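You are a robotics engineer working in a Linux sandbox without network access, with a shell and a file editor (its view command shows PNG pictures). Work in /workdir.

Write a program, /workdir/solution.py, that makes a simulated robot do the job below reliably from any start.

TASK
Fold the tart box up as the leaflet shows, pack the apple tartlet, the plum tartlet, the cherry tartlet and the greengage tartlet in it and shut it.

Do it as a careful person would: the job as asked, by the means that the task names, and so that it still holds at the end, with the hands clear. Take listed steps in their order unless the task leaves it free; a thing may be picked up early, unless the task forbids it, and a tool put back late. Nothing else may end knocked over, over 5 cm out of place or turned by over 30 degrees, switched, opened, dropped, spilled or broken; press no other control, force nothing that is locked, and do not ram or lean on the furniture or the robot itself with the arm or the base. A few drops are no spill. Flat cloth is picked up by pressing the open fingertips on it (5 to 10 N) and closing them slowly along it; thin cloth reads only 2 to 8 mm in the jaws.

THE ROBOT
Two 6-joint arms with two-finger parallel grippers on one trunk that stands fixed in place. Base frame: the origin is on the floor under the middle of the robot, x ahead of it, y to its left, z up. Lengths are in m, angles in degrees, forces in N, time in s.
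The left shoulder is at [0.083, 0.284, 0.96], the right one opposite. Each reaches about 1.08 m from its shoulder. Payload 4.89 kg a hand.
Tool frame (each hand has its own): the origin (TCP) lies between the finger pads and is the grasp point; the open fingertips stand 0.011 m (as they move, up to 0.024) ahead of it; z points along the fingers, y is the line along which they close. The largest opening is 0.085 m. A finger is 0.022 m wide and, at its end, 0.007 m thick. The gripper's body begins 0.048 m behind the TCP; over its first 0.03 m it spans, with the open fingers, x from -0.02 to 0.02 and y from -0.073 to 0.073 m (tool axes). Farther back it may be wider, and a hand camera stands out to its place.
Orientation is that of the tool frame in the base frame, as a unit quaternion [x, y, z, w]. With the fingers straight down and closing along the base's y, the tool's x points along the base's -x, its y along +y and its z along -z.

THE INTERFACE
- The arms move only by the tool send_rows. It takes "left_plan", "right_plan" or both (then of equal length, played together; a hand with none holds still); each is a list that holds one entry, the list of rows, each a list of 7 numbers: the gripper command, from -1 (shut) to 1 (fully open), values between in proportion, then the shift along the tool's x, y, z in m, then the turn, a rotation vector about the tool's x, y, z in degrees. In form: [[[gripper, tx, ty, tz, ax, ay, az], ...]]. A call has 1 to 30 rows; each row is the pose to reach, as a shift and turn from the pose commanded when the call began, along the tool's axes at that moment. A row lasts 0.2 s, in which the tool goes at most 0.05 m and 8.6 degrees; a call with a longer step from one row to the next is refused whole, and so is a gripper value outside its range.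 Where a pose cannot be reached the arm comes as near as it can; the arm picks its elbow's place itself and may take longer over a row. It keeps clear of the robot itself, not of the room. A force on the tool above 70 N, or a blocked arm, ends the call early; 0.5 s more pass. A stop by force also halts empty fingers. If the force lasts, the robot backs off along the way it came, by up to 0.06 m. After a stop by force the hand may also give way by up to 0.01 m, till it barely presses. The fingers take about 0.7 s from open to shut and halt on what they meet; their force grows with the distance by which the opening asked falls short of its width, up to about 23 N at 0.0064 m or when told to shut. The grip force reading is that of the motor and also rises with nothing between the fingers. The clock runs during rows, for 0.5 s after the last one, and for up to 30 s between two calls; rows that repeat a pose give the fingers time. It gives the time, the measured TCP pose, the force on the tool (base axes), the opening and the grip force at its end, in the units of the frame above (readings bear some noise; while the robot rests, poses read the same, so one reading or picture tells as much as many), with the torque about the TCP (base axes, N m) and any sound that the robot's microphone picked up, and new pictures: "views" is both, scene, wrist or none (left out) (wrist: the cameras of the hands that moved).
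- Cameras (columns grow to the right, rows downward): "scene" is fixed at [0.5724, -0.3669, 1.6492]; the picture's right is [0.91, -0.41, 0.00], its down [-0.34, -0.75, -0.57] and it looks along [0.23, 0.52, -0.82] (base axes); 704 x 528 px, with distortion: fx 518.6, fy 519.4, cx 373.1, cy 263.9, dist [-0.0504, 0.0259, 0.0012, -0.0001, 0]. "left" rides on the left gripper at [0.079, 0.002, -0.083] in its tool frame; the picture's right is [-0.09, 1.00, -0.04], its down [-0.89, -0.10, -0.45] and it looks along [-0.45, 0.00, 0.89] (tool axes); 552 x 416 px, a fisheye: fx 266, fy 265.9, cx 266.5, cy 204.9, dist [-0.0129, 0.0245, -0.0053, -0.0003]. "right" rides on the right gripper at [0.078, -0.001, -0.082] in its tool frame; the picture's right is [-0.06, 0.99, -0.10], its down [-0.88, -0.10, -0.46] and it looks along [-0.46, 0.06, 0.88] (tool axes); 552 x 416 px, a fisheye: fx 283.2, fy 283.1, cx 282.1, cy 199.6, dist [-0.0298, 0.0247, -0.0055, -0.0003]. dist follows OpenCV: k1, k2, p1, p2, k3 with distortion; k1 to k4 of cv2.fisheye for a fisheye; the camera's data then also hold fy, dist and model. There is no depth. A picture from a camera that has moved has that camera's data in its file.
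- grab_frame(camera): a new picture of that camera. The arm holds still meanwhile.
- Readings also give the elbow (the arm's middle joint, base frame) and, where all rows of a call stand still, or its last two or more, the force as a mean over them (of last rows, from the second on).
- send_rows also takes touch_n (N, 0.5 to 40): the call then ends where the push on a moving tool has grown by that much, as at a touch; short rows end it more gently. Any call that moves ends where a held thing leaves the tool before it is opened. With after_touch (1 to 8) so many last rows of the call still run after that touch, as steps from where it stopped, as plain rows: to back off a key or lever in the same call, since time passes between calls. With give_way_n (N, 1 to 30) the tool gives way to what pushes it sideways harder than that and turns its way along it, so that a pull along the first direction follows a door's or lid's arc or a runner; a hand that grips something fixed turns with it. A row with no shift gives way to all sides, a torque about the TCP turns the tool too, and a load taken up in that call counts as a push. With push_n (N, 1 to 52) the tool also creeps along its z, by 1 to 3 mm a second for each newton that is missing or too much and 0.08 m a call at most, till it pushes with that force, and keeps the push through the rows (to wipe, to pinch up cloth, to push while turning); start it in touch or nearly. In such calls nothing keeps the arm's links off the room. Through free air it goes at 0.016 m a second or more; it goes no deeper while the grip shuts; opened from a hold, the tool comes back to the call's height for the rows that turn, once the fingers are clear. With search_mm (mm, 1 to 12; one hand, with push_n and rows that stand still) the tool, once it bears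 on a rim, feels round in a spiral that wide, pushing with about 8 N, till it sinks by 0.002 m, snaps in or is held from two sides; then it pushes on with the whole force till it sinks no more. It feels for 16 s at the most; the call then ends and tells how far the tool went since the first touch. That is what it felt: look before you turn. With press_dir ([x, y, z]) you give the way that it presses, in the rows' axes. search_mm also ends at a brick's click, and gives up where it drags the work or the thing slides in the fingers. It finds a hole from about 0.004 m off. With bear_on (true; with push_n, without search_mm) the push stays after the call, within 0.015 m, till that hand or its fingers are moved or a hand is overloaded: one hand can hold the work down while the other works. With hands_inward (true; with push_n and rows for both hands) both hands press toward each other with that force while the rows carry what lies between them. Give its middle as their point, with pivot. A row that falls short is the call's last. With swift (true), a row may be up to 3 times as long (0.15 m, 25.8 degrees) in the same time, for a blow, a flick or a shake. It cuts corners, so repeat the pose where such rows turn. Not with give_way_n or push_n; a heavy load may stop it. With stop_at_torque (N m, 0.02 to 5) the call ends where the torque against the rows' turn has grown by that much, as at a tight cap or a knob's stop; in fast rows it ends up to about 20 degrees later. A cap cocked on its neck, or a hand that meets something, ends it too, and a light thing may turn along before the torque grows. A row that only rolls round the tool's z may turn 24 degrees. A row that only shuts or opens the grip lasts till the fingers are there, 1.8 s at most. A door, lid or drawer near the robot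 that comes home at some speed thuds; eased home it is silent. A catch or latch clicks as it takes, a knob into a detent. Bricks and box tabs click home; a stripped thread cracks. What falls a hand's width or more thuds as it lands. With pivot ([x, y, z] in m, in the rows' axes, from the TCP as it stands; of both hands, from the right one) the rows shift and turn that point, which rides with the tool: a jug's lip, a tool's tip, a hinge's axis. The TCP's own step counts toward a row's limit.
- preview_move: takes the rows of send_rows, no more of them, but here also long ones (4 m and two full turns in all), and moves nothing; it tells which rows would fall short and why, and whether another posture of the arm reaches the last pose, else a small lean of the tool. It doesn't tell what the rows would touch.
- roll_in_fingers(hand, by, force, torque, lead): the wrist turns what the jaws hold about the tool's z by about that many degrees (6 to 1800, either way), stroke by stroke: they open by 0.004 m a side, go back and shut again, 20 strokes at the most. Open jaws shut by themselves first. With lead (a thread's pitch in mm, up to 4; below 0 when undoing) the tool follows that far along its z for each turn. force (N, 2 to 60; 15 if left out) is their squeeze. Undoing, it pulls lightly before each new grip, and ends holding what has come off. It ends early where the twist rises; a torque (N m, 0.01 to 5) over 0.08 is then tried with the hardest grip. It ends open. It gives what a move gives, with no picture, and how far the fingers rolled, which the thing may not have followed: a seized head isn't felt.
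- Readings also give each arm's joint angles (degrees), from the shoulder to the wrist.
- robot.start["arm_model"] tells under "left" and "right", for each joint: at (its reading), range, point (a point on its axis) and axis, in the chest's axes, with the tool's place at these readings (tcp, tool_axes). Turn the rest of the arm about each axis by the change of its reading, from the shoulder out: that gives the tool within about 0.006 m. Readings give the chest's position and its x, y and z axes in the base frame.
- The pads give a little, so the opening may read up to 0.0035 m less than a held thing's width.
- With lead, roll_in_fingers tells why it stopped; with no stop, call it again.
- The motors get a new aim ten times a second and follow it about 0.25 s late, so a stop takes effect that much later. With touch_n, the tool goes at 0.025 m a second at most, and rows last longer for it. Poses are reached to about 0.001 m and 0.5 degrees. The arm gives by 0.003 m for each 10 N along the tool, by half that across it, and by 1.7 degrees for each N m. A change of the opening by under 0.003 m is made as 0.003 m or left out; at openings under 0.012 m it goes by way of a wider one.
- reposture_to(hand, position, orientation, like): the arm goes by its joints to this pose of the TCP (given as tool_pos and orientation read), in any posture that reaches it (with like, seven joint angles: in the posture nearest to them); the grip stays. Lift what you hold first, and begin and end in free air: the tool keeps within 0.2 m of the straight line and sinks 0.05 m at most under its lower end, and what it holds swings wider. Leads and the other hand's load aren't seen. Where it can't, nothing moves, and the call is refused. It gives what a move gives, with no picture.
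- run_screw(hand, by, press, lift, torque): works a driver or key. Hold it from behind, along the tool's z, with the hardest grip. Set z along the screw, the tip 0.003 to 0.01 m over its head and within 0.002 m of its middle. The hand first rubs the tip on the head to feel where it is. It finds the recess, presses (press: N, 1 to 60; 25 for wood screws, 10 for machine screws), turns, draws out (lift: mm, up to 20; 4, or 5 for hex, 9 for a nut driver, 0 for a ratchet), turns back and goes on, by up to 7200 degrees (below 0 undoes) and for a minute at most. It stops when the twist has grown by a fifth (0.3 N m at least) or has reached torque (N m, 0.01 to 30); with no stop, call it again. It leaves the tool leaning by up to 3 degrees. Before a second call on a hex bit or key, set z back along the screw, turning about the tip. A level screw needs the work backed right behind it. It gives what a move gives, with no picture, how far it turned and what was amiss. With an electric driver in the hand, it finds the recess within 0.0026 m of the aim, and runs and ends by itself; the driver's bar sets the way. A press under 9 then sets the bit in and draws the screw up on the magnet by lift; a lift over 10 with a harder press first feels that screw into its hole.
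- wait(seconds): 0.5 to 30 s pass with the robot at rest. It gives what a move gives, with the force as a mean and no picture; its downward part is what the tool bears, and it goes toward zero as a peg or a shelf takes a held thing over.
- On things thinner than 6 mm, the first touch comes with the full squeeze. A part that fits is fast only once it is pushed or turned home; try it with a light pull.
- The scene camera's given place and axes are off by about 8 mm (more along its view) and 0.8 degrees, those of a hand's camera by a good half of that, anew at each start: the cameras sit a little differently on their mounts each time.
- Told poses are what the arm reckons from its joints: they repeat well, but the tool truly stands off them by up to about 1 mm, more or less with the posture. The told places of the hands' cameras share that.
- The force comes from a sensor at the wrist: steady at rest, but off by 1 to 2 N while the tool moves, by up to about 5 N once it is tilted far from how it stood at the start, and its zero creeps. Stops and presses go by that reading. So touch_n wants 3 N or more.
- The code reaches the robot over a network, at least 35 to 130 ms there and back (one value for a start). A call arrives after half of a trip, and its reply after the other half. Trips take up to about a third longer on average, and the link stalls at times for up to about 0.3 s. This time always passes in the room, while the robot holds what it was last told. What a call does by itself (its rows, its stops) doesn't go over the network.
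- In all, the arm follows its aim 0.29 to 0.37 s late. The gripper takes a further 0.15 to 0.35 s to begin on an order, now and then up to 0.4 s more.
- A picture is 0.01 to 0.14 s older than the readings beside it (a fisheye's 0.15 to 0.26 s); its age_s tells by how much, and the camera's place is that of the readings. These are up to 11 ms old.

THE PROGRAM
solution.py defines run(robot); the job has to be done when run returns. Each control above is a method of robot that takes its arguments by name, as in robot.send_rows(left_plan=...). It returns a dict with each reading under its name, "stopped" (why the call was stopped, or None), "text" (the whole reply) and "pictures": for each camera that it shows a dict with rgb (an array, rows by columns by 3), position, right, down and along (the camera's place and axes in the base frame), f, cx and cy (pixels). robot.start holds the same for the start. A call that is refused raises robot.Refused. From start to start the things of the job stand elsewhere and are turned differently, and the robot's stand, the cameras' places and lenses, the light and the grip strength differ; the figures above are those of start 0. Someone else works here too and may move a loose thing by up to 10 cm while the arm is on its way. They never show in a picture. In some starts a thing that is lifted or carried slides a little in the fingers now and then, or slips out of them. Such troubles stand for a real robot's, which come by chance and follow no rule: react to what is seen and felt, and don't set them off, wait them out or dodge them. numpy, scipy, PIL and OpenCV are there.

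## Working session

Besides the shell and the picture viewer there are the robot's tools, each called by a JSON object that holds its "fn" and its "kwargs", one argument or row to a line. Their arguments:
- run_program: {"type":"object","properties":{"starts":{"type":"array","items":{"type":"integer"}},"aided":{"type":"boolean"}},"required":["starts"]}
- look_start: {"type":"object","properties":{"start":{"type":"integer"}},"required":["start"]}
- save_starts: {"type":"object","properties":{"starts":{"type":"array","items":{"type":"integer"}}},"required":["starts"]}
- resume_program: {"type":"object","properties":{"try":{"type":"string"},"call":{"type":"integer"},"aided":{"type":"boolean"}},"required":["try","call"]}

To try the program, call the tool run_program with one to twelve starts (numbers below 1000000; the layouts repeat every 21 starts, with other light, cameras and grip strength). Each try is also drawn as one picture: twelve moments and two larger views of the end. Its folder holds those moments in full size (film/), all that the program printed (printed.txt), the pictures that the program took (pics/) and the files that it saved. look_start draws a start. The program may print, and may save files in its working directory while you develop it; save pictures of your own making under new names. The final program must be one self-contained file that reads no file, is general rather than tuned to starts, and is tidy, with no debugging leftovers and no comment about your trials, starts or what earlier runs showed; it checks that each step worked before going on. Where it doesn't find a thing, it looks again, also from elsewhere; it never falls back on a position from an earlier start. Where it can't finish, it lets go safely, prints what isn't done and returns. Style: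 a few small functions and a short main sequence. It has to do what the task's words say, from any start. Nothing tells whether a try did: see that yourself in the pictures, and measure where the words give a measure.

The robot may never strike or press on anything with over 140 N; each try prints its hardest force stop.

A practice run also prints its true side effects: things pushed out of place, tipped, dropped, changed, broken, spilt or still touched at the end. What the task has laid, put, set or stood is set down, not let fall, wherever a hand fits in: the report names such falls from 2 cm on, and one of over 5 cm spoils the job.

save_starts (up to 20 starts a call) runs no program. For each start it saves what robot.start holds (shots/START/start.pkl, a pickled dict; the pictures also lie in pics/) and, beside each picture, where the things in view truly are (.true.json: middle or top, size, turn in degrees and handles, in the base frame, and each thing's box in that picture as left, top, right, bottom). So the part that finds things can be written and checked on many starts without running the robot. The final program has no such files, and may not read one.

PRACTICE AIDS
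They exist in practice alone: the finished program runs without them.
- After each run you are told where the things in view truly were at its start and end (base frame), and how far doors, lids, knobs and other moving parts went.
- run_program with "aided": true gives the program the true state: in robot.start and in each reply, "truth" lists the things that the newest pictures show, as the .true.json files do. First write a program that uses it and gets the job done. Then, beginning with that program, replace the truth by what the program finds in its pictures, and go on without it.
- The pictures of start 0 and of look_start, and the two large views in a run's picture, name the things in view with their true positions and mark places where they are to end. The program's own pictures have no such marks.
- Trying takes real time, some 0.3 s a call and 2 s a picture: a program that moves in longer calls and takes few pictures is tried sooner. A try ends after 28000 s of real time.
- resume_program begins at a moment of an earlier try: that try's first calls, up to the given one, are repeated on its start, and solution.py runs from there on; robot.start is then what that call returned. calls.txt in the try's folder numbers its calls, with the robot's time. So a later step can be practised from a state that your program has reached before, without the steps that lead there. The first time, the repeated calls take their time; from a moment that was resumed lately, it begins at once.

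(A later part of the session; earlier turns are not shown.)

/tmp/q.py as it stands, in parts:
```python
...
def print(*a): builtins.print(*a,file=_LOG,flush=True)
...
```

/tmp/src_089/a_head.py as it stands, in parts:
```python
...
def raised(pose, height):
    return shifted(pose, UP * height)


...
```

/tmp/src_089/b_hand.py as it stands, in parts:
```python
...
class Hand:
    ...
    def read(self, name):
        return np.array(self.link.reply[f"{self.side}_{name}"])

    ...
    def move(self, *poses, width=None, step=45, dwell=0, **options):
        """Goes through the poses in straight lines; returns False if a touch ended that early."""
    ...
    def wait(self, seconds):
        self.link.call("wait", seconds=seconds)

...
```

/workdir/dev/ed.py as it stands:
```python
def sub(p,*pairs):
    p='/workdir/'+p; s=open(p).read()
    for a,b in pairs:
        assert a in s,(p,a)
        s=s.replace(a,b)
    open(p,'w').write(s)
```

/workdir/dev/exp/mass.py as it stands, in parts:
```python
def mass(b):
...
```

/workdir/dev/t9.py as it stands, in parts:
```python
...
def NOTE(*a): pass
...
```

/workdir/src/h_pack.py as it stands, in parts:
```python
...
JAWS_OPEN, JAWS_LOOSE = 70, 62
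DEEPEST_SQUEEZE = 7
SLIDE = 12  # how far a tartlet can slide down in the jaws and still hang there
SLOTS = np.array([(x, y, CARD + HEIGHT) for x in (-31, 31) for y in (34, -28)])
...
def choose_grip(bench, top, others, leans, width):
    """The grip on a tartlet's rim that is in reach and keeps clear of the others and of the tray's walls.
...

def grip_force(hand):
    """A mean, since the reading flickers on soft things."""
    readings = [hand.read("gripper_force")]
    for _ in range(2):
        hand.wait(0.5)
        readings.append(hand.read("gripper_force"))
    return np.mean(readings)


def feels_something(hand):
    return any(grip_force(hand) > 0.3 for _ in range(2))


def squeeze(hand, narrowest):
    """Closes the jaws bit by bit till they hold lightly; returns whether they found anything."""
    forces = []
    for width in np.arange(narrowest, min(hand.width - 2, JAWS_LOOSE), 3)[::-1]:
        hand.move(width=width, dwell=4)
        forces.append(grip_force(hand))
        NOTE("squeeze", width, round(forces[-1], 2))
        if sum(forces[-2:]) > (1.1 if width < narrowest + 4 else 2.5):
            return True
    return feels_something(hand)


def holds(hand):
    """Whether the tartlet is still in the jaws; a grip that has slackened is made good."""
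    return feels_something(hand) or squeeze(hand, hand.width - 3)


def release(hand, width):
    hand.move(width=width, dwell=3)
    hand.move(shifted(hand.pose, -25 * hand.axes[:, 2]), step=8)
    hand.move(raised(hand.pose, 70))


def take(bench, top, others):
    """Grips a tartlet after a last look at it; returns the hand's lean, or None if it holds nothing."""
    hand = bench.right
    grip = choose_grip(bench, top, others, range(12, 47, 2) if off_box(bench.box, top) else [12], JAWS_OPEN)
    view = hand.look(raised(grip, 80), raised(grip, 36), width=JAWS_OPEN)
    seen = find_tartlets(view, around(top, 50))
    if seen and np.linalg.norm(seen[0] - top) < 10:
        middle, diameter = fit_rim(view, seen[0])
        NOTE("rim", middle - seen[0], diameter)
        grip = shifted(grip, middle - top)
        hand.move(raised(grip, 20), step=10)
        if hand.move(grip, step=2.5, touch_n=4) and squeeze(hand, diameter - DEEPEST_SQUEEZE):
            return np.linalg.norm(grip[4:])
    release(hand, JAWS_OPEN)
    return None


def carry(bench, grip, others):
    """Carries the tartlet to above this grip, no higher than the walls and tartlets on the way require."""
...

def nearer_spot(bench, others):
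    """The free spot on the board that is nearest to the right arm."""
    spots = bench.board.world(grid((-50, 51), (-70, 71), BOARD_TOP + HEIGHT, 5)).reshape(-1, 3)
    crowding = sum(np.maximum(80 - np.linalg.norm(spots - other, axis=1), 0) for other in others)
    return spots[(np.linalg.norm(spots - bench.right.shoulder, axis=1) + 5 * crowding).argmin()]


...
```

```bash
cd /workdir && python - <<'EOF'
import numpy as np,glob,re
rng=np.random.default_rng(0); E=[]
for f in sorted(glob.glob('runs/102*/mass.txt')+glob.glob('runs/103*/mass.txt')):
    a=np.loadtxt(f); e=a[a[:,4]>8,8]; E+=list(e); print(f[5:17],len(e),e.mean().round(2),e.max(),end=' | ')
E=np.array(E); print(); print(np.unique(E,return_counts=True))
for n in (3,6,8): m=rng.choice(E,(100000,n)).mean(1); print(n,[(t,(m>t).mean()) for t in (.2,.25,.3,.45)])
for f in sorted(glob.glob('runs/08[3569]*/calls.txt')):
    s=''.join(l.split()[-1][0] for l in open(f))
    k=len(re.findall('w{4,}',s))
    if k: print(f[5:17],[len(x) for x in re.findall('w{4,}',s)],end=' | ')
EOF
```

```text
102_start100 109 0.05 0.3 | 102_start101 17 0.05 0.1 | 102_start116 78 0.14 0.7 | 102_start88/ 47 0.11 0.6 | 102_start93/ 97 0.06 0.2 | 102_start97/ 106 0.06 0.2 | 102_start98/ 109 0.06 0.2 | 103_start101 148 0.06 0.2 | 103_start109 200 0.06 0.2 | 103_start116 76 0.15 1.1 | 103_start88/ 98 0.1 1.0 | 103_start95/ 114 0.06 0.3 | 
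(array([0. , 0.1, 0.2, 0.3, 0.4, 0.5, 0.6, 0.7, 0.8, 1. , 1.1]), array([543, 530,  82,  15,  12,   6,   1,   6,   1,   2,   1]))
3 [(0.2, np.float64(0.04175)), (0.25, np.float64(0.02529)), (0.3, np.float64(0.01101)), (0.45, np.float64(0.00081))]
6 [(0.2, np.float64(0.02079)), (0.25, np.float64(0.0046)), (0.3, np.float64(0.00082)), (0.45, np.float64(0.0))]
8 [(0.2, np.float64(0.00839)), (0.25, np.float64(0.00115)), (0.3, np.float64(0.00023)), (0.45, np.float64(0.0))]
085_start95/ [4] | 085_start96/ [4, 6] | 086_start105 [4] | 086_start107 [4] | 086_start108 [4] | 
```

```bash
cd /workdir && python - <<'EOF'
exec(open('/workdir/dev/ed.py').read())
s=open('src/h_pack.py').read()
a=s.index('def grip_force'); b=s.index('def release')
sub('src/h_pack.py',
(s[a:b],'''def grip_force(hand):
    """A mean, since the reading flickers on soft things; the lighter the grip, the more readings it takes."""
    readings = [hand.read("gripper_force")]
    while len(readings) < 8 and sum(readings) < 4:
        hand.wait(0.5)
        readings.append(hand.read("gripper_force"))
    NOTE("force", hand.width, f"{np.mean(readings):.2f} {len(readings)}")
    return np.mean(readings)


def holds(hand):
    return grip_force(hand) > 0.2


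def squeeze(hand, diameter):
    """Takes a light hold; returns whether it has one. The jaws close in one stroke, as short steps overshoot."""
    for depth in SQUEEZES:
        hand.move(width=diameter - depth, dwell=4)
        if grip_force(hand) > 0.45:
            return True
        hand.move(width=JAWS_OPEN, dwell=3)
    return False


'''),
('DEEPEST_SQUEEZE = 7\n','SQUEEZES = (4, 5.5, 7)\n'),
('squeeze(hand, diameter - DEEPEST_SQUEEZE)','squeeze(hand, diameter)'),
(s[s.index('def put'):s.index('def nearer_spot')],'''def lower(hand, grip):
    """Lowers the tartlet; returns whether the way was clear. Empty jaws stop above where it may have fallen."""
    clear = hand.move(raised(grip, SLIDE + 5), step=2.7, touch_n=4)
    if clear and holds(hand):
        hand.move(raised(grip, -0.5), step=2.7, touch_n=4)
    return clear


def put(bench, lean, top, others):
    """Sets the tartlet down with its top here or, if something is in the way, back where it stood."""
    hand = bench.right
    for grip in (choose_grip(bench, top, others, [lean], JAWS_LOOSE), hand.pose):
        hand.move(raised(hand.pose, 8), step=4, dwell=2)
        if not holds(hand):
            break
        carry(bench, grip, others)
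        NOTE("carried", hand, bench.box, "right")
        if lower(hand, grip):
            break
    NOTE("set", hand, bench.box)
    release(hand, JAWS_LOOSE)


'''))
sub('src/i_main.py',('feels_something(hand)','holds(hand)'))
EOF
grep -n "feels_something\|def lower\|lower(" src/*.py; python dev/build.py survey shut_lid; cat dev/final.py
```

```text
src/g_lid.py:111:def lower_lid(bench):
src/h_pack.py:121:def lower(hand, grip):
src/h_pack.py:138:        if lower(hand, grip):
import glob,re
s=''.join(open(f).read() for f in sorted(glob.glob('/workdir/src/*.py')))
s=''.join(l for l in s.splitlines(True) if not l.strip().startswith('NOTE('))
s=re.sub(r'\n+(# -{20})',r'\n\n\n\1',s)
compile(s,'s','exec'); open('/workdir/solution.py','w').write(s); print(len(s.splitlines()),'lines; longest',max(map(len,s.splitlines())))
```

{"fn": "run_program", "kwargs": {
  "starts": [116,88,100,124,125,126,127,128,129,130,131,143]
}}

```text
start 116: the program ran to its end; ended at 1051 s after 364 calls; force stops 0; side effects: none; picture: runs/105_start116/film.png
truly, at the start (base frame, m): tart box middle [0.791, 0.231, 0.734], turned 173.0 degrees; apple tartlet middle [0.946, -0.165, 0.755], turned -161.0 degrees; tart box inside top [0.791, 0.229, 0.736], turned 173.0 degrees; plum tartlet middle [1.063, -0.243, 0.755], turned 142.0 degrees; cherry tartlet middle [1.013, -0.141, 0.755], turned -121.0 degrees; greengage tartlet middle [1.0, -0.286, 0.755], turned 115.0 degrees; tart box right side middle [0.687, 0.243, 0.734], turned to -0.0 degrees (shut 90.0, open 0.0); tart box right back ear middle [0.674, 0.134, 0.734], turned to 0.0 degrees (shut 90.0, open 0.0); tart box right front ear middle [0.7, 0.352, 0.734], turned to -0.0 degrees (shut 90.0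, open 0.0); tart box back wall middle [0.778, 0.122, 0.734], turned to -0.0 degrees (shut 90.0, open 0.0); tart box right lid wing middle [0.672, 0.026, 0.734], turned to 0.0 degrees (shut 90.0, open 0.0); tart box front wall middle [0.804, 0.34, 0.734], turned to -0.0 degrees (shut 90.0, open 0.0); tart box lid middle [0.766, 0.018, 0.734], turned to 0.0 degrees (shut 90.0, open 0.0); tart box wall top middle [0.807, 0.368, 0.734], turned to -0.0 degrees (shut 90.0, open 0.0); tart box left side middle [0.895, 0.218, 0.734], turned to -0.0 degrees (shut 90.0, open 0.0); tart box inner wall middle [0.811, 0.397, 0.734], turned to 0.0 degrees (shut 90.0, open 0.0)
truly, at the end (base frame, m): tart box middle [0.743, 0.085, 0.734], turned 1.0 degrees; tart box inside top [0.743, 0.087, 0.736], turned 1.0 degrees; plum tartlet middle [0.773, 0.057, 0.745], turned 76.0 degrees; cherry tartlet middle [0.772, 0.119, 0.745], turned -117.0 degrees; tart box lid middle [0.743, 0.092, 0.784], turned to 93.0 degrees (shut 90.0, open 0.0); tart box wall top middle [0.745, 0.004, 0.785], turned to 92.5 degrees (shut 90.0, open 0.0); tart box lid flap middle [0.745, 0.012, 0.763], turned to 86.7 degrees (shut 90.0, open 0.0); tart box right lid wing middle [0.818, 0.091, 0.765], turned to 88.4 degrees (shut 90.0, open 0.0); tart box inner wall middle [0.745, 0.008, 0.76], turned to 86.7 degrees (shut 90.0, open 0.0); tart box front wall middle [0.745, 0.001, 0.76], turned to 89.5 degrees (shut 90.0, open 0.0); tart box right side middle [0.822, 0.087, 0.76], turned to 89.7 degrees (shut 90.0, open 0.0); tart box left lid wing middle [0.668, 0.087, 0.765], turned to 88.8 degrees (shut 90.0, open 0.0); tart box left front ear middle [0.695, 0.003, 0.76], turned to 89.6 degrees (shut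 90.0, open 0.0); tart box left side middle [0.664, 0.083, 0.76], turned to 89.7 degrees (shut 90.0, open 0.0); tart box right back ear middle [0.792, 0.167, 0.76], turned to 89.4 degrees (shut 90.0, open 0.0); tart box back wall middle [0.741, 0.17, 0.76], turned to 87.5 degrees (shut 90.0, open 0.0)
truly, parts that move: tart box right side turns from 90 (shut) to 0 (open) degrees: -0 at the start, -0 to 145 on the way, 89.7 at the end; tart box right back ear turns from 90 (shut) to 0 (open) degrees: 0 at the start, -24.4 to 147.2 on the way, 89.4 at the end; tart box right front ear turns from 90 (shut) to 0 (open) degrees: -0 at the start, -24.5 to 144 on the way, 89.6 at the end; tart box back wall turns from 90 (shut) to 0 (open) degrees: -0 at the start, -2.6 to 90.5 on the way, 87.5 at the end; tart box right lid wing turns from 90 (shut) to 0 (open) degrees: 0 at the start, 0 to 150.8 on the way, 88.4 at the end; tart box front wall turns from 90 (shut) to 0 (open) degrees: -0 at the start, -0 to 90.5 on the way, 89.5 at the end; tart box lid turns from 90 (shut) to 0 (open) degrees: 0 at the start, -2.7 to 93 on the way, 93 at the end; tart box wall top turns from 90 (shut) to 0 (open) degrees: -0 at the start, -0 to 93.9 on the way, 92.5 at the end

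start 88: the program ran to its end; ended at 833 s after 329 calls; force stops 0; side effects: none; picture: runs/105_start88/film.png
truly, at the start (base frame, m): tart box middle [0.811, 0.059, 0.734], turned -12.0 degrees; apple tartlet middle [0.901, -0.302, 0.754], turned -109.0 degrees; tart box inside top [0.812, 0.061, 0.736], turned -12.0 degrees; plum tartlet middle [0.857, -0.192, 0.754], turned -71.0 degrees; cherry tartlet middle [0.774, -0.299, 0.754], turned 151.0 degrees; greengage tartlet middle [0.766, -0.233, 0.754], turned -67.0 degrees; tart box left side middle [0.709, 0.081, 0.734], turned to -0.0 degrees (shut 90.0, open 0.0); pastry board middle [0.835, -0.253, 0.738], turned 97.0 degrees; tart box left front ear middle [0.686, -0.026, 0.734], turned to -0.0 degrees (shut 90.0, open 0.0); tart box left back ear middle [0.732, 0.188, 0.734], turned to 0.0 degrees (shut 90.0, open 0.0); tart box inner wall middle [0.776, -0.104, 0.734], turned to 0.0 degrees (shut 90.0, open 0.0); tart box wall top middle [0.782, -0.076, 0.734], turned to -0.0 degrees (shut 90.0, open 0.0); tart box left lid wing middle [0.766, 0.292, 0.734], turned to 0.0 degrees (shut 90.0, open 0.0); tart box front wall middle [0.788, -0.048, 0.734], turned to -0.0 degrees (shut 90.0, open 0.0); tart box back wall middle [0.835, 0.166, 0.734], turned to -0.0 degrees (shut 90.0, open 0.0)
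truly, at the end (base frame, m): tart box middle [0.738, 0.081, 0.734], turned -1.0 degrees; tart box inside top [0.739, 0.083, 0.736], turned -1.0 degrees; plum tartlet middle [0.769, 0.114, 0.746], turned 153.0 degrees; tart box lid middle [0.739, 0.088, 0.782], turned to 94.7 degrees (shut 90.0, open 0.0); tart box wall top middle [0.737, 0.0, 0.785], turned to 92.8 degrees (shut 90.0, open 0.0); tart box inner wall middle [0.737, 0.004, 0.76], turned to 86.4 degrees (shut 90.0, open 0.0); tart box lid flap middle [0.737, 0.009, 0.758], turned to 85.0 degrees (shut 90.0, open 0.0); tart box right lid wing middle [0.814, 0.084, 0.762], turned to 88.3 degrees (shut 90.0, open 0.0); tart box front wall middle [0.737, -0.003, 0.76], turned to 89.5 degrees (shut 90.0, open 0.0); tart box right side middle [0.818, 0.08, 0.76], turned to 89.7 degrees (shut 90.0, open 0.0); tart box left front ear middle [0.687, 0.001, 0.76], turned to 89.6 degrees (shut 90.0, open 0.0); tart box left lid wing middle [0.664, 0.087, 0.762], turned to 88.5 degrees (shut 90.0, open 0.0); tart box left side middle [0.659, 0.083, 0.76], turned to 89.7 degrees (shut 90.0, open 0.0); tart box back wall middle [0.74, 0.166, 0.76], turned to 87.7 degrees (shut 90.0, open 0.0); tart box right back ear middle [0.791, 0.161, 0.76], turned to 89.5 degrees (shut 90.0, open 0.0); tart box left back ear middle [0.69, 0.163, 0.76], turned to 89.5 degrees (shut 90.0, open 0.0)
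truly, parts that move: tart box left side turns from 90 (shut) to 0 (open) degrees: -0 at the start, -0.1 to 148.5 on the way, 89.7 at the end; tart box left front ear turns from 90 (shut) to 0 (open) degrees: -0 at the start, -35.2 to 145.1 on the way, 89.6 at the end; tart box left back ear turns from 90 (shut) to 0 (open) degrees: 0 at the start, -35.2 to 145 on the way, 89.5 at the end; tart box inner wall turns from 90 (shut) to 0 (open) degrees: 0 at the start, 0 to 128.2 on the way, 86.4 at the end; tart box wall top turns from 90 (shut) to 0 (open) degrees: -0 at the start, -0 to 93.9 on the way, 92.8 at the end; tart box left lid wing turns from 90 (shut) to 0 (open) degrees: 0 at the start, 0 to 151.1 on the way, 88.5 at the end; tart box front wall turns from 90 (shut) to 0 (open) degrees: -0 at the start, -0 to 90.6 on the way, 89.5 at the end; tart box back wall turns from 90 (shut) to 0 (open) degrees: -0 at the start, -0.4 to 90.5 on the way, 87.7 at the end

start 100: the program ran to its end; ended at 955 s after 351 calls; force stops 0; side effects: none; picture: runs/105_start100/film.png
truly, at the start (base frame, m): tart box middle [0.772, 0.359, 0.739], turned 46.0 degrees; apple tartlet middle [0.942, -0.089, 0.759], turned 175.0 degrees; tart box inside top [0.771, 0.36, 0.741], turned 46.0 degrees; plum tartlet middle [1.015, -0.03, 0.759], turned 84.0 degrees; cherry tartlet middle [0.952, 0.048, 0.759], turned 83.0 degrees; greengage tartlet middle [0.892, -0.023, 0.759], turned 96.0 degrees; tart box left back ear middle [0.621, 0.359, 0.739], turned to 0.0 degrees (shut 90.0, open 0.0); tart box left side middle [0.699, 0.283, 0.739], turned to 0.0 degrees (shut 90.0, open 0.0); tart box back wall middle [0.693, 0.435, 0.739], turned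 to -0.0 degrees (shut 90.0, open 0.0); tart box left lid wing middle [0.55, 0.442, 0.739], turned to 0.0 degrees (shut 90.0, open 0.0); tart box lid middle [0.617, 0.507, 0.739], turned to -0.0 degrees (shut 90.0, open 0.0); tart box right back ear middle [0.766, 0.51, 0.739], turned to 0.0 degrees (shut 90.0, open 0.0); tart box left front ear middle [0.779, 0.207, 0.739], turned to -0.0 degrees (shut 90.0, open 0.0); tart box right side middle [0.844, 0.434, 0.739], turned to -0.0 degrees (shut 90.0, open 0.0); tart box front wall middle [0.851, 0.283, 0.739], turned to -0.0 degrees (shut 90.0, open 0.0); tart box right lid wing middle [0.68, 0.578, 0.739], turned to 0.0 degrees (shut 90.0, open 0.0)
truly, at the end (base frame, m): tart box middle [0.729, 0.156, 0.739], turned 5.0 degrees; apple tartlet middle [0.702, 0.125, 0.751], turned -26.0 degrees; tart box inside top [0.729, 0.158, 0.741], turned 5.0 degrees; tart box lid middle [0.729, 0.163, 0.787], turned to 94.7 degrees (shut 90.0, open 0.0); tart box wall top middle [0.737, 0.075, 0.79], turned to 92.5 degrees (shut 90.0, open 0.0); tart box inner wall middle [0.736, 0.079, 0.765], turned to 86.7 degrees (shut 90.0, open 0.0); tart box right lid wing middle [0.804, 0.168, 0.767], turned to 88.0 degrees (shut 90.0, open 0.0); tart box lid flap middle [0.736, 0.084, 0.763], turned to 85.0 degrees (shut 90.0, open 0.0); tart box front wall middle [0.737, 0.072, 0.765], turned to 89.5 degrees (shut 90.0, open 0.0); tart box right side middle [0.808, 0.163, 0.765], turned to 89.7 degrees (shut 90.0, open 0.0); tart box left front ear middle [0.687, 0.071, 0.765], turned to 89.6 degrees (shut 90.0, open 0.0); tart box left lid wing middle [0.654, 0.153, 0.767], turned to 89.0 degrees (shut 90.0, open 0.0); tart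 box left side middle [0.651, 0.149, 0.765], turned to 90.0 degrees (shut 90.0, open 0.0); tart box right back ear middle [0.772, 0.241, 0.765], turned to 89.5 degrees (shut 90.0, open 0.0); tart box back wall middle [0.721, 0.241, 0.765], turned to 87.7 degrees (shut 90.0, open 0.0); tart box left back ear middle [0.671, 0.232, 0.765], turned to 89.5 degrees (shut 90.0, open 0.0)
truly, parts that move: tart box left back ear turns from 90 (shut) to 0 (open) degrees: 0 at the start, -40.6 to 147 on the way, 89.5 at the end; tart box left side turns from 90 (shut) to 0 (open) degrees: 0 at the start, -0.2 to 149.8 on the way, 90 at the end; tart box back wall turns from 90 (shut) to 0 (open) degrees: -0 at the start, -0.1 to 90.5 on the way, 87.7 at the end; tart box left lid wing turns from 90 (shut) to 0 (open) degrees: 0 at the start, -0.2 to 151.8 on the way, 89 at the end; tart box lid turns from 90 (shut) to 0 (open) degrees: -0 at the start, -0.4 to 94.7 on the way, 94.7 at the end; tart box right back ear turns from 90 (shut) to 0 (open) degrees: 0 at the start, -27.9 to 148.5 on the way, 89.5 at the end; tart box left front ear turns from 90 (shut) to 0 (open) degrees: -0 at the start, -40.7 to 142.5 on the way, 89.6 at the end; tart box right side turns from 90 (shut) to 0 (open) degrees: -0 at the start, -0 to 146.6 on the way, 89.7 at the end

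start 124: the program ran to its end; ended at 863 s after 353 calls; force stops 0; side effects: none; picture: runs/105_start124/film.png
truly, at the start (base frame, m): tart box middle [0.741, 0.286, 0.739], turned 17.0 degrees; apple tartlet middle [0.809, -0.114, 0.76], turned 117.0 degrees; tart box inside top [0.741, 0.287, 0.74], turned 17.0 degrees; plum tartlet middle [0.887, -0.179, 0.76], turned 127.0 degrees; cherry tartlet middle [0.759, -0.194, 0.76], turned 177.0 degrees; greengage tartlet middle [0.845, -0.242, 0.76], turned 52.0 degrees; tart box back wall middle [0.709, 0.391, 0.739], turned to -0.0 degrees (shut 90.0, open 0.0); tart box left back ear middle [0.609, 0.359, 0.739], turned to 0.0 degrees (shut 90.0, open 0.0); tart box left side middle [0.641, 0.255, 0.739], turned to -0.0 degrees (shut 90.0, open 0.0); tart box right back ear middle [0.809, 0.421, 0.739], turned to 0.0 degrees (shut 90.0, open 0.0); tart box right side middle [0.841, 0.317, 0.739], turned to -0.0 degrees (shut 90.0, open 0.0); tart box lid middle [0.678, 0.49, 0.739], turned to 0.0 degrees (shut 90.0, open 0.0); tart box front wall middle [0.774, 0.181, 0.739], turned to -0.0 degrees (shut 90.0, open 0.0); tart box left lid wing middle [0.587, 0.466, 0.739], turned to 0.0 degrees (shut 90.0, open 0.0); tart box left front ear middle [0.674, 0.15, 0.739], turned to -0.0 degrees (shut 90.0, open 0.0); tart box right lid wing middle [0.767, 0.521, 0.739], turned to 0.0 degrees (shut 90.0, open 0.0)
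truly, at the end (base frame, m): tart box middle [0.718, 0.122, 0.739], turned 5.0 degrees; tart box inside top [0.718, 0.124, 0.74], turned 5.0 degrees; tart box lid middle [0.718, 0.128, 0.787], turned to 93.9 degrees (shut 90.0, open 0.0); tart box wall top middle [0.725, 0.041, 0.79], turned to 92.0 degrees (shut 90.0, open 0.0); tart box inner wall middle [0.725, 0.045, 0.764], turned to 87.2 degrees (shut 90.0, open 0.0); tart box right lid wing middle [0.793, 0.132, 0.767], turned to 88.3 degrees (shut 90.0, open 0.0); tart box lid flap middle [0.725, 0.049, 0.762], turned to 86.0 degrees (shut 90.0, open 0.0); tart box front wall middle [0.725, 0.038, 0.765], turned to 89.5 degrees (shut 90.0, open 0.0); tart box right side middle [0.797, 0.129, 0.765], turned to 89.6 degrees (shut 90.0, open 0.0); tart box left front ear middle [0.676, 0.037, 0.765], turned to 89.6 degrees (shut 90.0, open 0.0); tart box left lid wing middle [0.643, 0.119, 0.767], turned to 88.5 degrees (shut 90.0, open 0.0); tart box left side middle [0.639, 0.115, 0.765], turned to 89.6 degrees (shut 90.0, open 0.0); tart box right back ear middle [0.762, 0.207, 0.765], turned to 89.5 degrees (shut 90.0, open 0.0); tart box back wall middle [0.711, 0.207, 0.765], turned to 88.4 degrees (shut 90.0, open 0.0); tart box left back ear middle [0.661, 0.198, 0.765], turned to 89.5 degrees (shut 90.0, open 0.0); pastry board middle [0.813, -0.163, 0.744], turned 57.0 degrees
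truly, parts that move: tart box back wall turns from 90 (shut) to 0 (open) degrees: -0 at the start, -0.3 to 90.5 on the way, 88.4 at the end; tart box left back ear turns from 90 (shut) to 0 (open) degrees: 0 at the start, -34.7 to 147.9 on the way, 89.5 at the end; tart box left side turns from 90 (shut) to 0 (open) degrees: -0 at the start, -0 to 148.4 on the way, 89.6 at the end; tart box right back ear turns from 90 (shut) to 0 (open) degrees: 0 at the start, -28.7 to 148.5 on the way, 89.5 at the end; tart box right side turns from 90 (shut) to 0 (open) degrees: -0 at the start, -0 to 147.1 on the way, 89.6 at the end; tart box lid turns from 90 (shut) to 0 (open) degrees: 0 at the start, -0.5 to 93.9 on the way, 93.9 at the end; tart box front wall turns from 90 (shut) to 0 (open) degrees: -0 at the start, -0 to 90.6 on the way, 89.5 at the end; tart box left lid wing turns from 90 (shut) to 0 (open) degrees: 0 at the start, 0 to 152 on the way, 88.5 at the end

start 125: the program ran to its end; ended at 293 s after 96 calls; force stops 0; side effects: tart box inner is still touched; picture: runs/105_start125/film.png
truly, at the start (base frame, m): tart box middle [0.731, 0.065, 0.738], turned -4.0 degrees; apple tartlet middle [0.937, -0.122, 0.759], turned -64.0 degrees; tart box inside top [0.731, 0.067, 0.74], turned -4.0 degrees; plum tartlet middle [0.986, -0.196, 0.759], turned -150.0 degrees; cherry tartlet middle [0.833, -0.217, 0.759], turned 175.0 degrees; greengage tartlet middle [0.887, -0.286, 0.759], turned -118.0 degrees; tart box left back ear middle [0.634, 0.181, 0.738], turned to 0.0 degrees (shut 90.0, open 0.0); tart box left lid wing middle [0.651, 0.289, 0.738], turned to 0.0 degrees (shut 90.0, open 0.0); tart box back wall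 middle [0.738, 0.175, 0.738], turned to -0.0 degrees (shut 90.0, open 0.0); tart box lid middle [0.745, 0.279, 0.738], turned to 0.0 degrees (shut 90.0, open 0.0); tart box left side middle [0.627, 0.072, 0.738], turned to -0.0 degrees (shut 90.0, open 0.0); tart box right lid wing middle [0.839, 0.276, 0.738], turned to 0.0 degrees (shut 90.0, open 0.0); tart box right back ear middle [0.843, 0.167, 0.738], turned to 0.0 degrees (shut 90.0, open 0.0); tart box lid flap middle [0.752, 0.379, 0.738], turned to 0.0 degrees (shut 90.0, open 0.0); tart box right side middle [0.835, 0.058, 0.738], turned to -0.0 degrees (shut 90.0, open 0.0); pastry board middle [0.908, -0.204, 0.743], turned 130.0 degrees
truly, at the end (base frame, m): tart box middle [0.668, 0.083, 0.738], turned -1.0 degrees; apple tartlet middle [0.937, -0.122, 0.759], turned -64.0 degrees; tart box inside top [0.669, 0.085, 0.74], turned -1.0 degrees; plum tartlet middle [0.986, -0.196, 0.759], turned -150.0 degrees; cherry tartlet middle [0.833, -0.217, 0.759], turned 175.0 degrees; greengage tartlet middle [0.887, -0.286, 0.759], turned -118.0 degrees; tart box right front ear middle [0.719, 0.001, 0.767], turned to 88.8 degrees (shut 90.0, open 0.0); tart box wall top middle [0.666, -0.005, 0.793], turned to 11.9 degrees (shut 90.0, open 0.0); tart box inner wall middle [0.667, 0.021, 0.797], turned to 80.3 degrees (shut 90.0, open 0.0); tart box front wall middle [0.666, -0.003, 0.764], turned to 85.0 degrees (shut 90.0, open 0.0); tart box left back ear middle [0.618, 0.167, 0.766], turned to 85.5 degrees (shut 90.0, open 0.0); tart box right back ear middle [0.724, 0.165, 0.767], turned to 86.1 degrees (shut 90.0, open 0.0); tart box left front ear middle [0.615, 0.003, 0.766], turned to 88.9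 degrees (shut 90.0, open 0.0); tart box right side middle [0.75, 0.081, 0.764], turned to 83.6 degrees (shut 90.0, open 0.0); tart box left side middle [0.587, 0.085, 0.764], turned to 85.5 degrees (shut 90.0, open 0.0); tart box back wall middle [0.671, 0.193, 0.739], turned to 0.2 degrees (shut 90.0, open 0.0)
truly, parts that move: tart box left back ear turns from 90 (shut) to 0 (open) degrees: 0 at the start, -42.7 to 146.3 on the way, 85.5 at the end; tart box left lid wing turns from 90 (shut) to 0 (open) degrees: 0 at the start, 0 to 0 on the way, 0 at the end; tart box back wall turns from 90 (shut) to 0 (open) degrees: -0 at the start, -0 to 0.4 on the way, 0.2 at the end; tart box lid turns from 90 (shut) to 0 (open) degrees: 0 at the start, -0.4 to 0 on the way, -0.4 at the end; tart box left side turns from 90 (shut) to 0 (open) degrees: -0 at the start, -0.1 to 150.3 on the way, 85.5 at the end; tart box right lid wing turns from 90 (shut) to 0 (open) degrees: 0 at the start, 0 to 0 on the way, 0 at the end; tart box right back ear turns from 90 (shut) to 0 (open) degrees: 0 at the start, -27.6 to 147.5 on the way, 86.1 at the end; tart box lid flap turns from 90 (shut) to 0 (open) degrees: 0 at the start, 0 to 0 on the way, 0 at the end

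start 126: the program ran to its end; ended at 955 s after 331 calls; force stops 0; side effects: none; picture: runs/105_start126/film.png
truly, at the start (base frame, m): tart box middle [0.833, 0.425, 0.74], turned -178.0 degrees; apple tartlet middle [0.957, -0.135, 0.761], turned -59.0 degrees; tart box inside top [0.833, 0.424, 0.742], turned -178.0 degrees; plum tartlet middle [0.842, -0.204, 0.761], turned -137.0 degrees; cherry tartlet middle [0.939, -0.214, 0.761], turned 58.0 degrees; greengage tartlet middle [0.892, -0.118, 0.761], turned -175.0 degrees; tart box right back ear middle [0.731, 0.313, 0.74], turned to 0.0 degrees (shut 90.0, open 0.0); tart box right side middle [0.728, 0.422, 0.74], turned to -0.0 degrees (shut 90.0, open 0.0); tart box right lid wing middle [0.744, 0.205, 0.74], turned to 0.0 degrees (shut 90.0, open 0.0); tart box back wall middle [0.836, 0.315, 0.74], turned to -0.0 degrees (shut 90.0, open 0.0); tart box right front ear middle [0.725, 0.532, 0.74], turned to -0.0 degrees (shut 90.0, open 0.0); tart box lid middle [0.839, 0.211, 0.74], turned to 0.0 degrees (shut 90.0, open 0.0); tart box lid flap middle [0.841, 0.111, 0.74], turned to 0.0 degrees (shut 90.0, open 0.0); tart box front wall middle [0.83, 0.535, 0.74], turned to -0.0 degrees (shut 90.0, open 0.0); tart box left back ear middle [0.94, 0.319, 0.74], turned to 0.0 degrees (shut 90.0, open 0.0); tart box wall top middle [0.829, 0.564, 0.74], turned to -0.0 degrees (shut 90.0, open 0.0)
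truly, at the end (base frame, m): tart box middle [0.777, 0.09, 0.74], turned 1.0 degrees; tart box inside top [0.777, 0.092, 0.742], turned 1.0 degrees; cherry tartlet middle [0.806, 0.125, 0.752], turned -2.0 degrees; tart box lid middle [0.777, 0.095, 0.788], turned to 92.3 degrees (shut 90.0, open 0.0); tart box wall top middle [0.778, 0.009, 0.791], turned to 92.0 degrees (shut 90.0, open 0.0); tart box inner wall middle [0.778, 0.013, 0.766], turned to 87.2 degrees (shut 90.0, open 0.0); tart box right lid wing middle [0.853, 0.094, 0.768], turned to 88.0 degrees (shut 90.0, open 0.0); tart box lid flap middle [0.778, 0.016, 0.764], turned to 88.0 degrees (shut 90.0, open 0.0); tart box front wall middle [0.778, 0.006, 0.766], turned to 89.4 degrees (shut 90.0, open 0.0); tart box right side middle [0.857, 0.091, 0.766], turned to 89.5 degrees (shut 90.0, open 0.0); tart box left front ear middle [0.728, 0.009, 0.766], turned to 89.6 degrees (shut 90.0, open 0.0); tart box left lid wing middle [0.702, 0.092, 0.768], turned to 88.5 degrees (shut 90.0, open 0.0); tart box left side middle [0.698, 0.089, 0.766], turned to 89.5 degrees (shut 90.0, open 0.0); tart box back wall middle [0.776, 0.174, 0.766], turned to 90.1 degrees (shut 90.0, open 0.0); tart box right back ear middle [0.827, 0.172, 0.766], turned to 89.7 degrees (shut 90.0, open 0.0); tart box left back ear middle [0.726, 0.17, 0.766], turned to 89.7 degrees (shut 90.0, open 0.0)
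truly, parts that move: tart box right back ear turns from 90 (shut) to 0 (open) degrees: 0 at the start, -26.3 to 147.5 on the way, 89.7 at the end; tart box right side turns from 90 (shut) to 0 (open) degrees: -0 at the start, -0 to 145.7 on the way, 89.5 at the end; tart box right lid wing turns from 90 (shut) to 0 (open) degrees: 0 at the start, 0 to 149.1 on the way, 88 at the end; tart box back wall turns from 90 (shut) to 0 (open) degrees: -0 at the start, -0.3 to 90.5 on the way, 90.1 at the end; tart box right front ear turns from 90 (shut) to 0 (open) degrees: -0 at the start, -26.3 to 144.3 on the way, 89.6 at the end; tart box lid turns from 90 (shut) to 0 (open) degrees: 0 at the start, -0.5 to 92.3 on the way, 92.3 at the end; tart box lid flap turns from 90 (shut) to 0 (open) degrees: 0 at the start, 0 to 117 on the way, 88 at the end; tart box front wall turns from 90 (shut) to 0 (open) degrees: -0 at the start, -0.1 to 90.5 on the way, 89.4 at the end

start 127: the program ran to its end; ended at 835 s after 323 calls; force stops 0; side effects: none; picture: runs/105_start127/film.png
truly, at the start (base frame, m): tart box middle [0.801, 0.137, 0.748], turned -11.0 degrees; apple tartlet middle [0.872, -0.253, 0.768], turned -177.0 degrees; tart box inside top [0.801, 0.139, 0.75], turned -11.0 degrees; plum tartlet middle [0.765, -0.242, 0.768], turned 140.0 degrees; cherry tartlet middle [0.813, -0.329, 0.768], turned 28.0 degrees; greengage tartlet middle [0.814, -0.16, 0.768], turned -129.0 degrees; tart box left front ear middle [0.677, 0.049, 0.748], turned to -0.0 degrees (shut 90.0, open 0.0); tart box left side middle [0.698, 0.157, 0.748], turned to -0.0 degrees (shut 90.0, open 0.0); tart box front wall middle [0.78, 0.029, 0.748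], turned to -0.0 degrees (shut 90.0, open 0.0); tart box left back ear middle [0.719, 0.264, 0.748], turned to 0.0 degrees (shut 90.0, open 0.0); tart box wall top middle [0.775, 0.001, 0.748], turned to -0.0 degrees (shut 90.0, open 0.0); tart box inner wall middle [0.769, -0.027, 0.748], turned to -0.0 degrees (shut 90.0, open 0.0); pastry board middle [0.816, -0.241, 0.753], turned -43.0 degrees; tart box back wall middle [0.822, 0.245, 0.748], turned to -0.0 degrees (shut 90.0, open 0.0); tart box right front ear middle [0.883, 0.009, 0.748], turned to -0.0 degrees (shut 90.0, open 0.0); tart box right side middle [0.904, 0.117, 0.748], turned to -0.0 degrees (shut 90.0, open 0.0)
truly, at the end (base frame, m): tart box middle [0.704, 0.125, 0.748], turned 3.0 degrees; tart box inside top [0.704, 0.127, 0.75], turned 3.0 degrees; tart box lid middle [0.704, 0.133, 0.796], turned to 94.7 degrees (shut 90.0, open 0.0); tart box wall top middle [0.708, 0.045, 0.799], turned to 92.5 degrees (shut 90.0, open 0.0); tart box inner wall middle [0.708, 0.048, 0.774], turned to 86.7 degrees (shut 90.0, open 0.0); tart box right lid wing middle [0.779, 0.133, 0.776], turned to 88.0 degrees (shut 90.0, open 0.0); tart box lid flap middle [0.707, 0.053, 0.772], turned to 85.0 degrees (shut 90.0, open 0.0); tart box front wall middle [0.708, 0.041, 0.774], turned to 89.5 degrees (shut 90.0, open 0.0); tart box right side middle [0.783, 0.129, 0.774], turned to 89.7 degrees (shut 90.0, open 0.0); tart box left front ear middle [0.658, 0.042, 0.774], turned to 89.6 degrees (shut 90.0, open 0.0); tart box left lid wing middle [0.629, 0.127, 0.776], turned to 89.0 degrees (shut 90.0, open 0.0); tart box left side middle [0.625, 0.122, 0.774], turned to 89.7 degrees (shut 90.0, open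 0.0); tart box right back ear middle [0.751, 0.209, 0.774], turned to 89.5 degrees (shut 90.0, open 0.0); tart box back wall middle [0.7, 0.211, 0.774], turned to 87.7 degrees (shut 90.0, open 0.0); tart box left back ear middle [0.65, 0.204, 0.774], turned to 89.5 degrees (shut 90.0, open 0.0); leaflet middle [1.08, 0.116, 0.879], turned -83.0 degrees
truly, parts that move: tart box left front ear turns from 90 (shut) to 0 (open) degrees: -0 at the start, -37.5 to 145.4 on the way, 89.6 at the end; tart box left side turns from 90 (shut) to 0 (open) degrees: -0 at the start, -0 to 149 on the way, 89.7 at the end; tart box front wall turns from 90 (shut) to 0 (open) degrees: -0 at the start, -0 to 90.5 on the way, 89.5 at the end; tart box left back ear turns from 90 (shut) to 0 (open) degrees: 0 at the start, -37.4 to 146.3 on the way, 89.5 at the end; tart box wall top turns from 90 (shut) to 0 (open) degrees: -0 at the start, -0 to 93.9 on the way, 92.5 at the end; tart box inner wall turns from 90 (shut) to 0 (open) degrees: -0 at the start, -0 to 127.5 on the way, 86.7 at the end; tart box back wall turns from 90 (shut) to 0 (open) degrees: -0 at the start, -0.1 to 90.5 on the way, 87.7 at the end; tart box right front ear turns from 90 (shut) to 0 (open) degrees: -0 at the start, -27.9 to 147.1 on the way, 89.6 at the end

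start 128: the program ran to its end; ended at 970 s after 358 calls; force stops 0; side effects: none; picture: runs/105_start128/film.png
truly, at the start (base frame, m): tart box middle [0.796, 0.131, 0.747], turned 15.0 degrees; apple tartlet middle [0.872, -0.261, 0.769], turned 123.0 degrees; tart box inside top [0.796, 0.133, 0.748], turned 15.0 degrees; plum tartlet middle [0.818, -0.388, 0.769], turned 68.0 degrees; cherry tartlet middle [0.898, -0.338, 0.769], turned -4.0 degrees; greengage tartlet middle [0.785, -0.304, 0.769], turned 113.0 degrees; tart box left back ear middle [0.667, 0.208, 0.747], turned to 0.0 degrees (shut 90.0, open 0.0); tart box left lid wing middle [0.648, 0.315, 0.747], turned to 0.0 degrees (shut 90.0, open 0.0); tart box left side middle [0.696, 0.103, 0.747], turned to -0.0 degrees (shut 90.0, open 0.0); tart box back wall middle [0.767, 0.237, 0.747], turned to -0.0 degrees (shut 90.0, open 0.0); tart box lid middle [0.739, 0.337, 0.747], turned to 0.0 degrees (shut 90.0, open 0.0); tart box left front ear middle [0.725, -0.003, 0.747], turned to -0.0 degrees (shut 90.0, open 0.0); pastry board middle [0.859, -0.312, 0.752], turned -66.0 degrees; tart box lid flap middle [0.713, 0.434, 0.747], turned to 0.0 degrees (shut 90.0, open 0.0)
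truly, at the end (base frame, m): tart box middle [0.749, 0.099, 0.747], turned -4.0 degrees; tart box inside top [0.749, 0.101, 0.748], turned -4.0 degrees; tart box lid middle [0.749, 0.105, 0.794], turned to 93.2 degrees (shut 90.0, open 0.0); tart box wall top middle [0.743, 0.019, 0.798], turned to 88.6 degrees (shut 90.0, open 0.0); tart box inner wall middle [0.744, 0.022, 0.773], turned to 90.6 degrees (shut 90.0, open 0.0); tart box right lid wing middle [0.824, 0.098, 0.775], turned to 88.0 degrees (shut 90.0, open 0.0); tart box lid flap middle [0.744, 0.026, 0.77], turned to 86.8 degrees (shut 90.0, open 0.0); tart box front wall middle [0.743, 0.015, 0.772], turned to 89.4 degrees (shut 90.0, open 0.0); tart box right side middle [0.828, 0.094, 0.772], turned to 89.5 degrees (shut 90.0, open 0.0); tart box left front ear middle [0.694, 0.022, 0.773], turned to 89.6 degrees (shut 90.0, open 0.0); tart box left lid wing middle [0.674, 0.108, 0.775], turned to 89.1 degrees (shut 90.0, open 0.0); tart box left side middle [0.67, 0.105, 0.772], turned to 89.5 degrees (shut 90.0, open 0.0); tart box back wall middle [0.755, 0.184, 0.772], turned to 89.2 degrees (shut 90.0, open 0.0); tart box right back ear middle [0.805, 0.177, 0.773], turned to 89.6 degrees (shut 90.0, open 0.0); tart box left back ear middle [0.704, 0.184, 0.773], turned to 89.5 degrees (shut 90.0, open 0.0); leaflet middle [1.076, 0.048, 0.878], turned -103.0 degrees
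truly, parts that move: tart box left back ear turns from 90 (shut) to 0 (open) degrees: 0 at the start, -39.2 to 147.2 on the way, 89.5 at the end; tart box left lid wing turns from 90 (shut) to 0 (open) degrees: 0 at the start, 0 to 151.9 on the way, 89.1 at the end; tart box left side turns from 90 (shut) to 0 (open) degrees: -0 at the start, -0.1 to 149.5 on the way, 89.5 at the end; tart box back wall turns from 90 (shut) to 0 (open) degrees: -0 at the start, -0.1 to 90.5 on the way, 89.2 at the end; tart box lid turns from 90 (shut) to 0 (open) degrees: 0 at the start, -0.3 to 93.2 on the way, 93.2 at the end; tart box left front ear turns from 90 (shut) to 0 (open) degrees: -0 at the start, -39.2 to 146.3 on the way, 89.6 at the end; tart box lid flap turns from 90 (shut) to 0 (open) degrees: 0 at the start, 0 to 116.3 on the way, 86.8 at the end; tart box right lid wing turns from 90 (shut) to 0 (open) degrees: 0 at the start, 0 to 149.3 on the way, 88 at the end

start 129: the program ran to its end; ended at 863 s after 327 calls; force stops 0; side effects: none; picture: runs/105_start129/film.png
truly, at the start (base frame, m): tart box middle [0.806, -0.045, 0.743], turned 47.0 degrees; apple tartlet middle [0.753, -0.342, 0.765], turned -92.0 degrees; tart box inside top [0.805, -0.044, 0.745], turned 47.0 degrees; plum tartlet middle [0.718, -0.234, 0.765], turned 122.0 degrees; cherry tartlet middle [0.643, -0.266, 0.765], turned -14.0 degrees; greengage tartlet middle [0.664, -0.351, 0.765], turned 101.0 degrees; tart box left lid wing middle [0.583, 0.036, 0.743], turned to 0.0 degrees (shut 90.0, open 0.0); tart box lid flap middle [0.578, 0.171, 0.743], turned to -0.0 degrees (shut 90.0, open 0.0); tart box lid middle [0.65, 0.102, 0.743], turned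 to -0.0 degrees (shut 90.0, open 0.0); tart box left back ear middle [0.655, -0.046, 0.743], turned to 0.0 degrees (shut 90.0, open 0.0); tart box right lid wing middle [0.712, 0.173, 0.743], turned to 0.0 degrees (shut 90.0, open 0.0); tart box back wall middle [0.726, 0.031, 0.743], turned to -0.0 degrees (shut 90.0, open 0.0); pastry board middle [0.705, -0.286, 0.748], turned -166.0 degrees; tart box right back ear middle [0.798, 0.106, 0.743], turned to 0.0 degrees (shut 90.0, open 0.0); tart box left side middle [0.734, -0.121, 0.743], turned to -0.0 degrees (shut 90.0, open 0.0)
truly, at the end (base frame, m): tart box middle [0.758, 0.063, 0.743], turned -2.0 degrees; tart box inside top [0.758, 0.064, 0.745], turned -2.0 degrees; tart box lid middle [0.758, 0.069, 0.791], turned to 93.8 degrees (shut 90.0, open 0.0); tart box wall top middle [0.755, -0.018, 0.794], turned to 92.4 degrees (shut 90.0, open 0.0); tart box inner wall middle [0.755, -0.014, 0.769], turned to 86.8 degrees (shut 90.0, open 0.0); tart box lid flap middle [0.755, -0.01, 0.767], turned to 86.1 degrees (shut 90.0, open 0.0); tart box right lid wing middle [0.833, 0.064, 0.771], turned to 88.0 degrees (shut 90.0, open 0.0); tart box front wall middle [0.755, -0.022, 0.769], turned to 89.5 degrees (shut 90.0, open 0.0); tart box right front ear middle [0.805, -0.02, 0.769], turned to 89.6 degrees (shut 90.0, open 0.0); tart box right side middle [0.837, 0.06, 0.769], turned to 89.6 degrees (shut 90.0, open 0.0); tart box left front ear middle [0.705, -0.016, 0.769], turned to 89.6 degrees (shut 90.0, open 0.0); tart box left lid wing middle [0.683, 0.069, 0.771], turned to 89.1 degrees (shut 90.0, open 0.0); tart box left side middle [0.679, 0.066, 0.769], turned to 89.6 degrees (shut 90.0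, open 0.0); tart box right back ear middle [0.812, 0.142, 0.769], turned to 89.5 degrees (shut 90.0, open 0.0); tart box back wall middle [0.761, 0.147, 0.769], turned to 88.6 degrees (shut 90.0, open 0.0); tart box left back ear middle [0.71, 0.146, 0.769], turned to 89.5 degrees (shut 90.0, open 0.0)
truly, parts that move: tart box left lid wing turns from 90 (shut) to 0 (open) degrees: 0 at the start, -0.7 to 151.7 on the way, 89.1 at the end; tart box lid flap turns from 90 (shut) to 0 (open) degrees: -0 at the start, -0 to 117.5 on the way, 86.1 at the end; tart box lid turns from 90 (shut) to 0 (open) degrees: -0 at the start, -0.5 to 93.8 on the way, 93.8 at the end; tart box left back ear turns from 90 (shut) to 0 (open) degrees: 0 at the start, -41 to 147.4 on the way, 89.5 at the end; tart box right lid wing turns from 90 (shut) to 0 (open) degrees: 0 at the start, 0 to 149.7 on the way, 88 at the end; tart box back wall turns from 90 (shut) to 0 (open) degrees: -0 at the start, -0.2 to 90.5 on the way, 88.6 at the end; tart box right back ear turns from 90 (shut) to 0 (open) degrees: 0 at the start, -26.8 to 147.2 on the way, 89.5 at the end; tart box left side turns from 90 (shut) to 0 (open) degrees: -0 at the start, -0.2 to 149.9 on the way, 89.6 at the end

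start 130: the program ran to its end; ended at 799 s after 298 calls; force stops 0; side effects: none; picture: runs/105_start130/film.png
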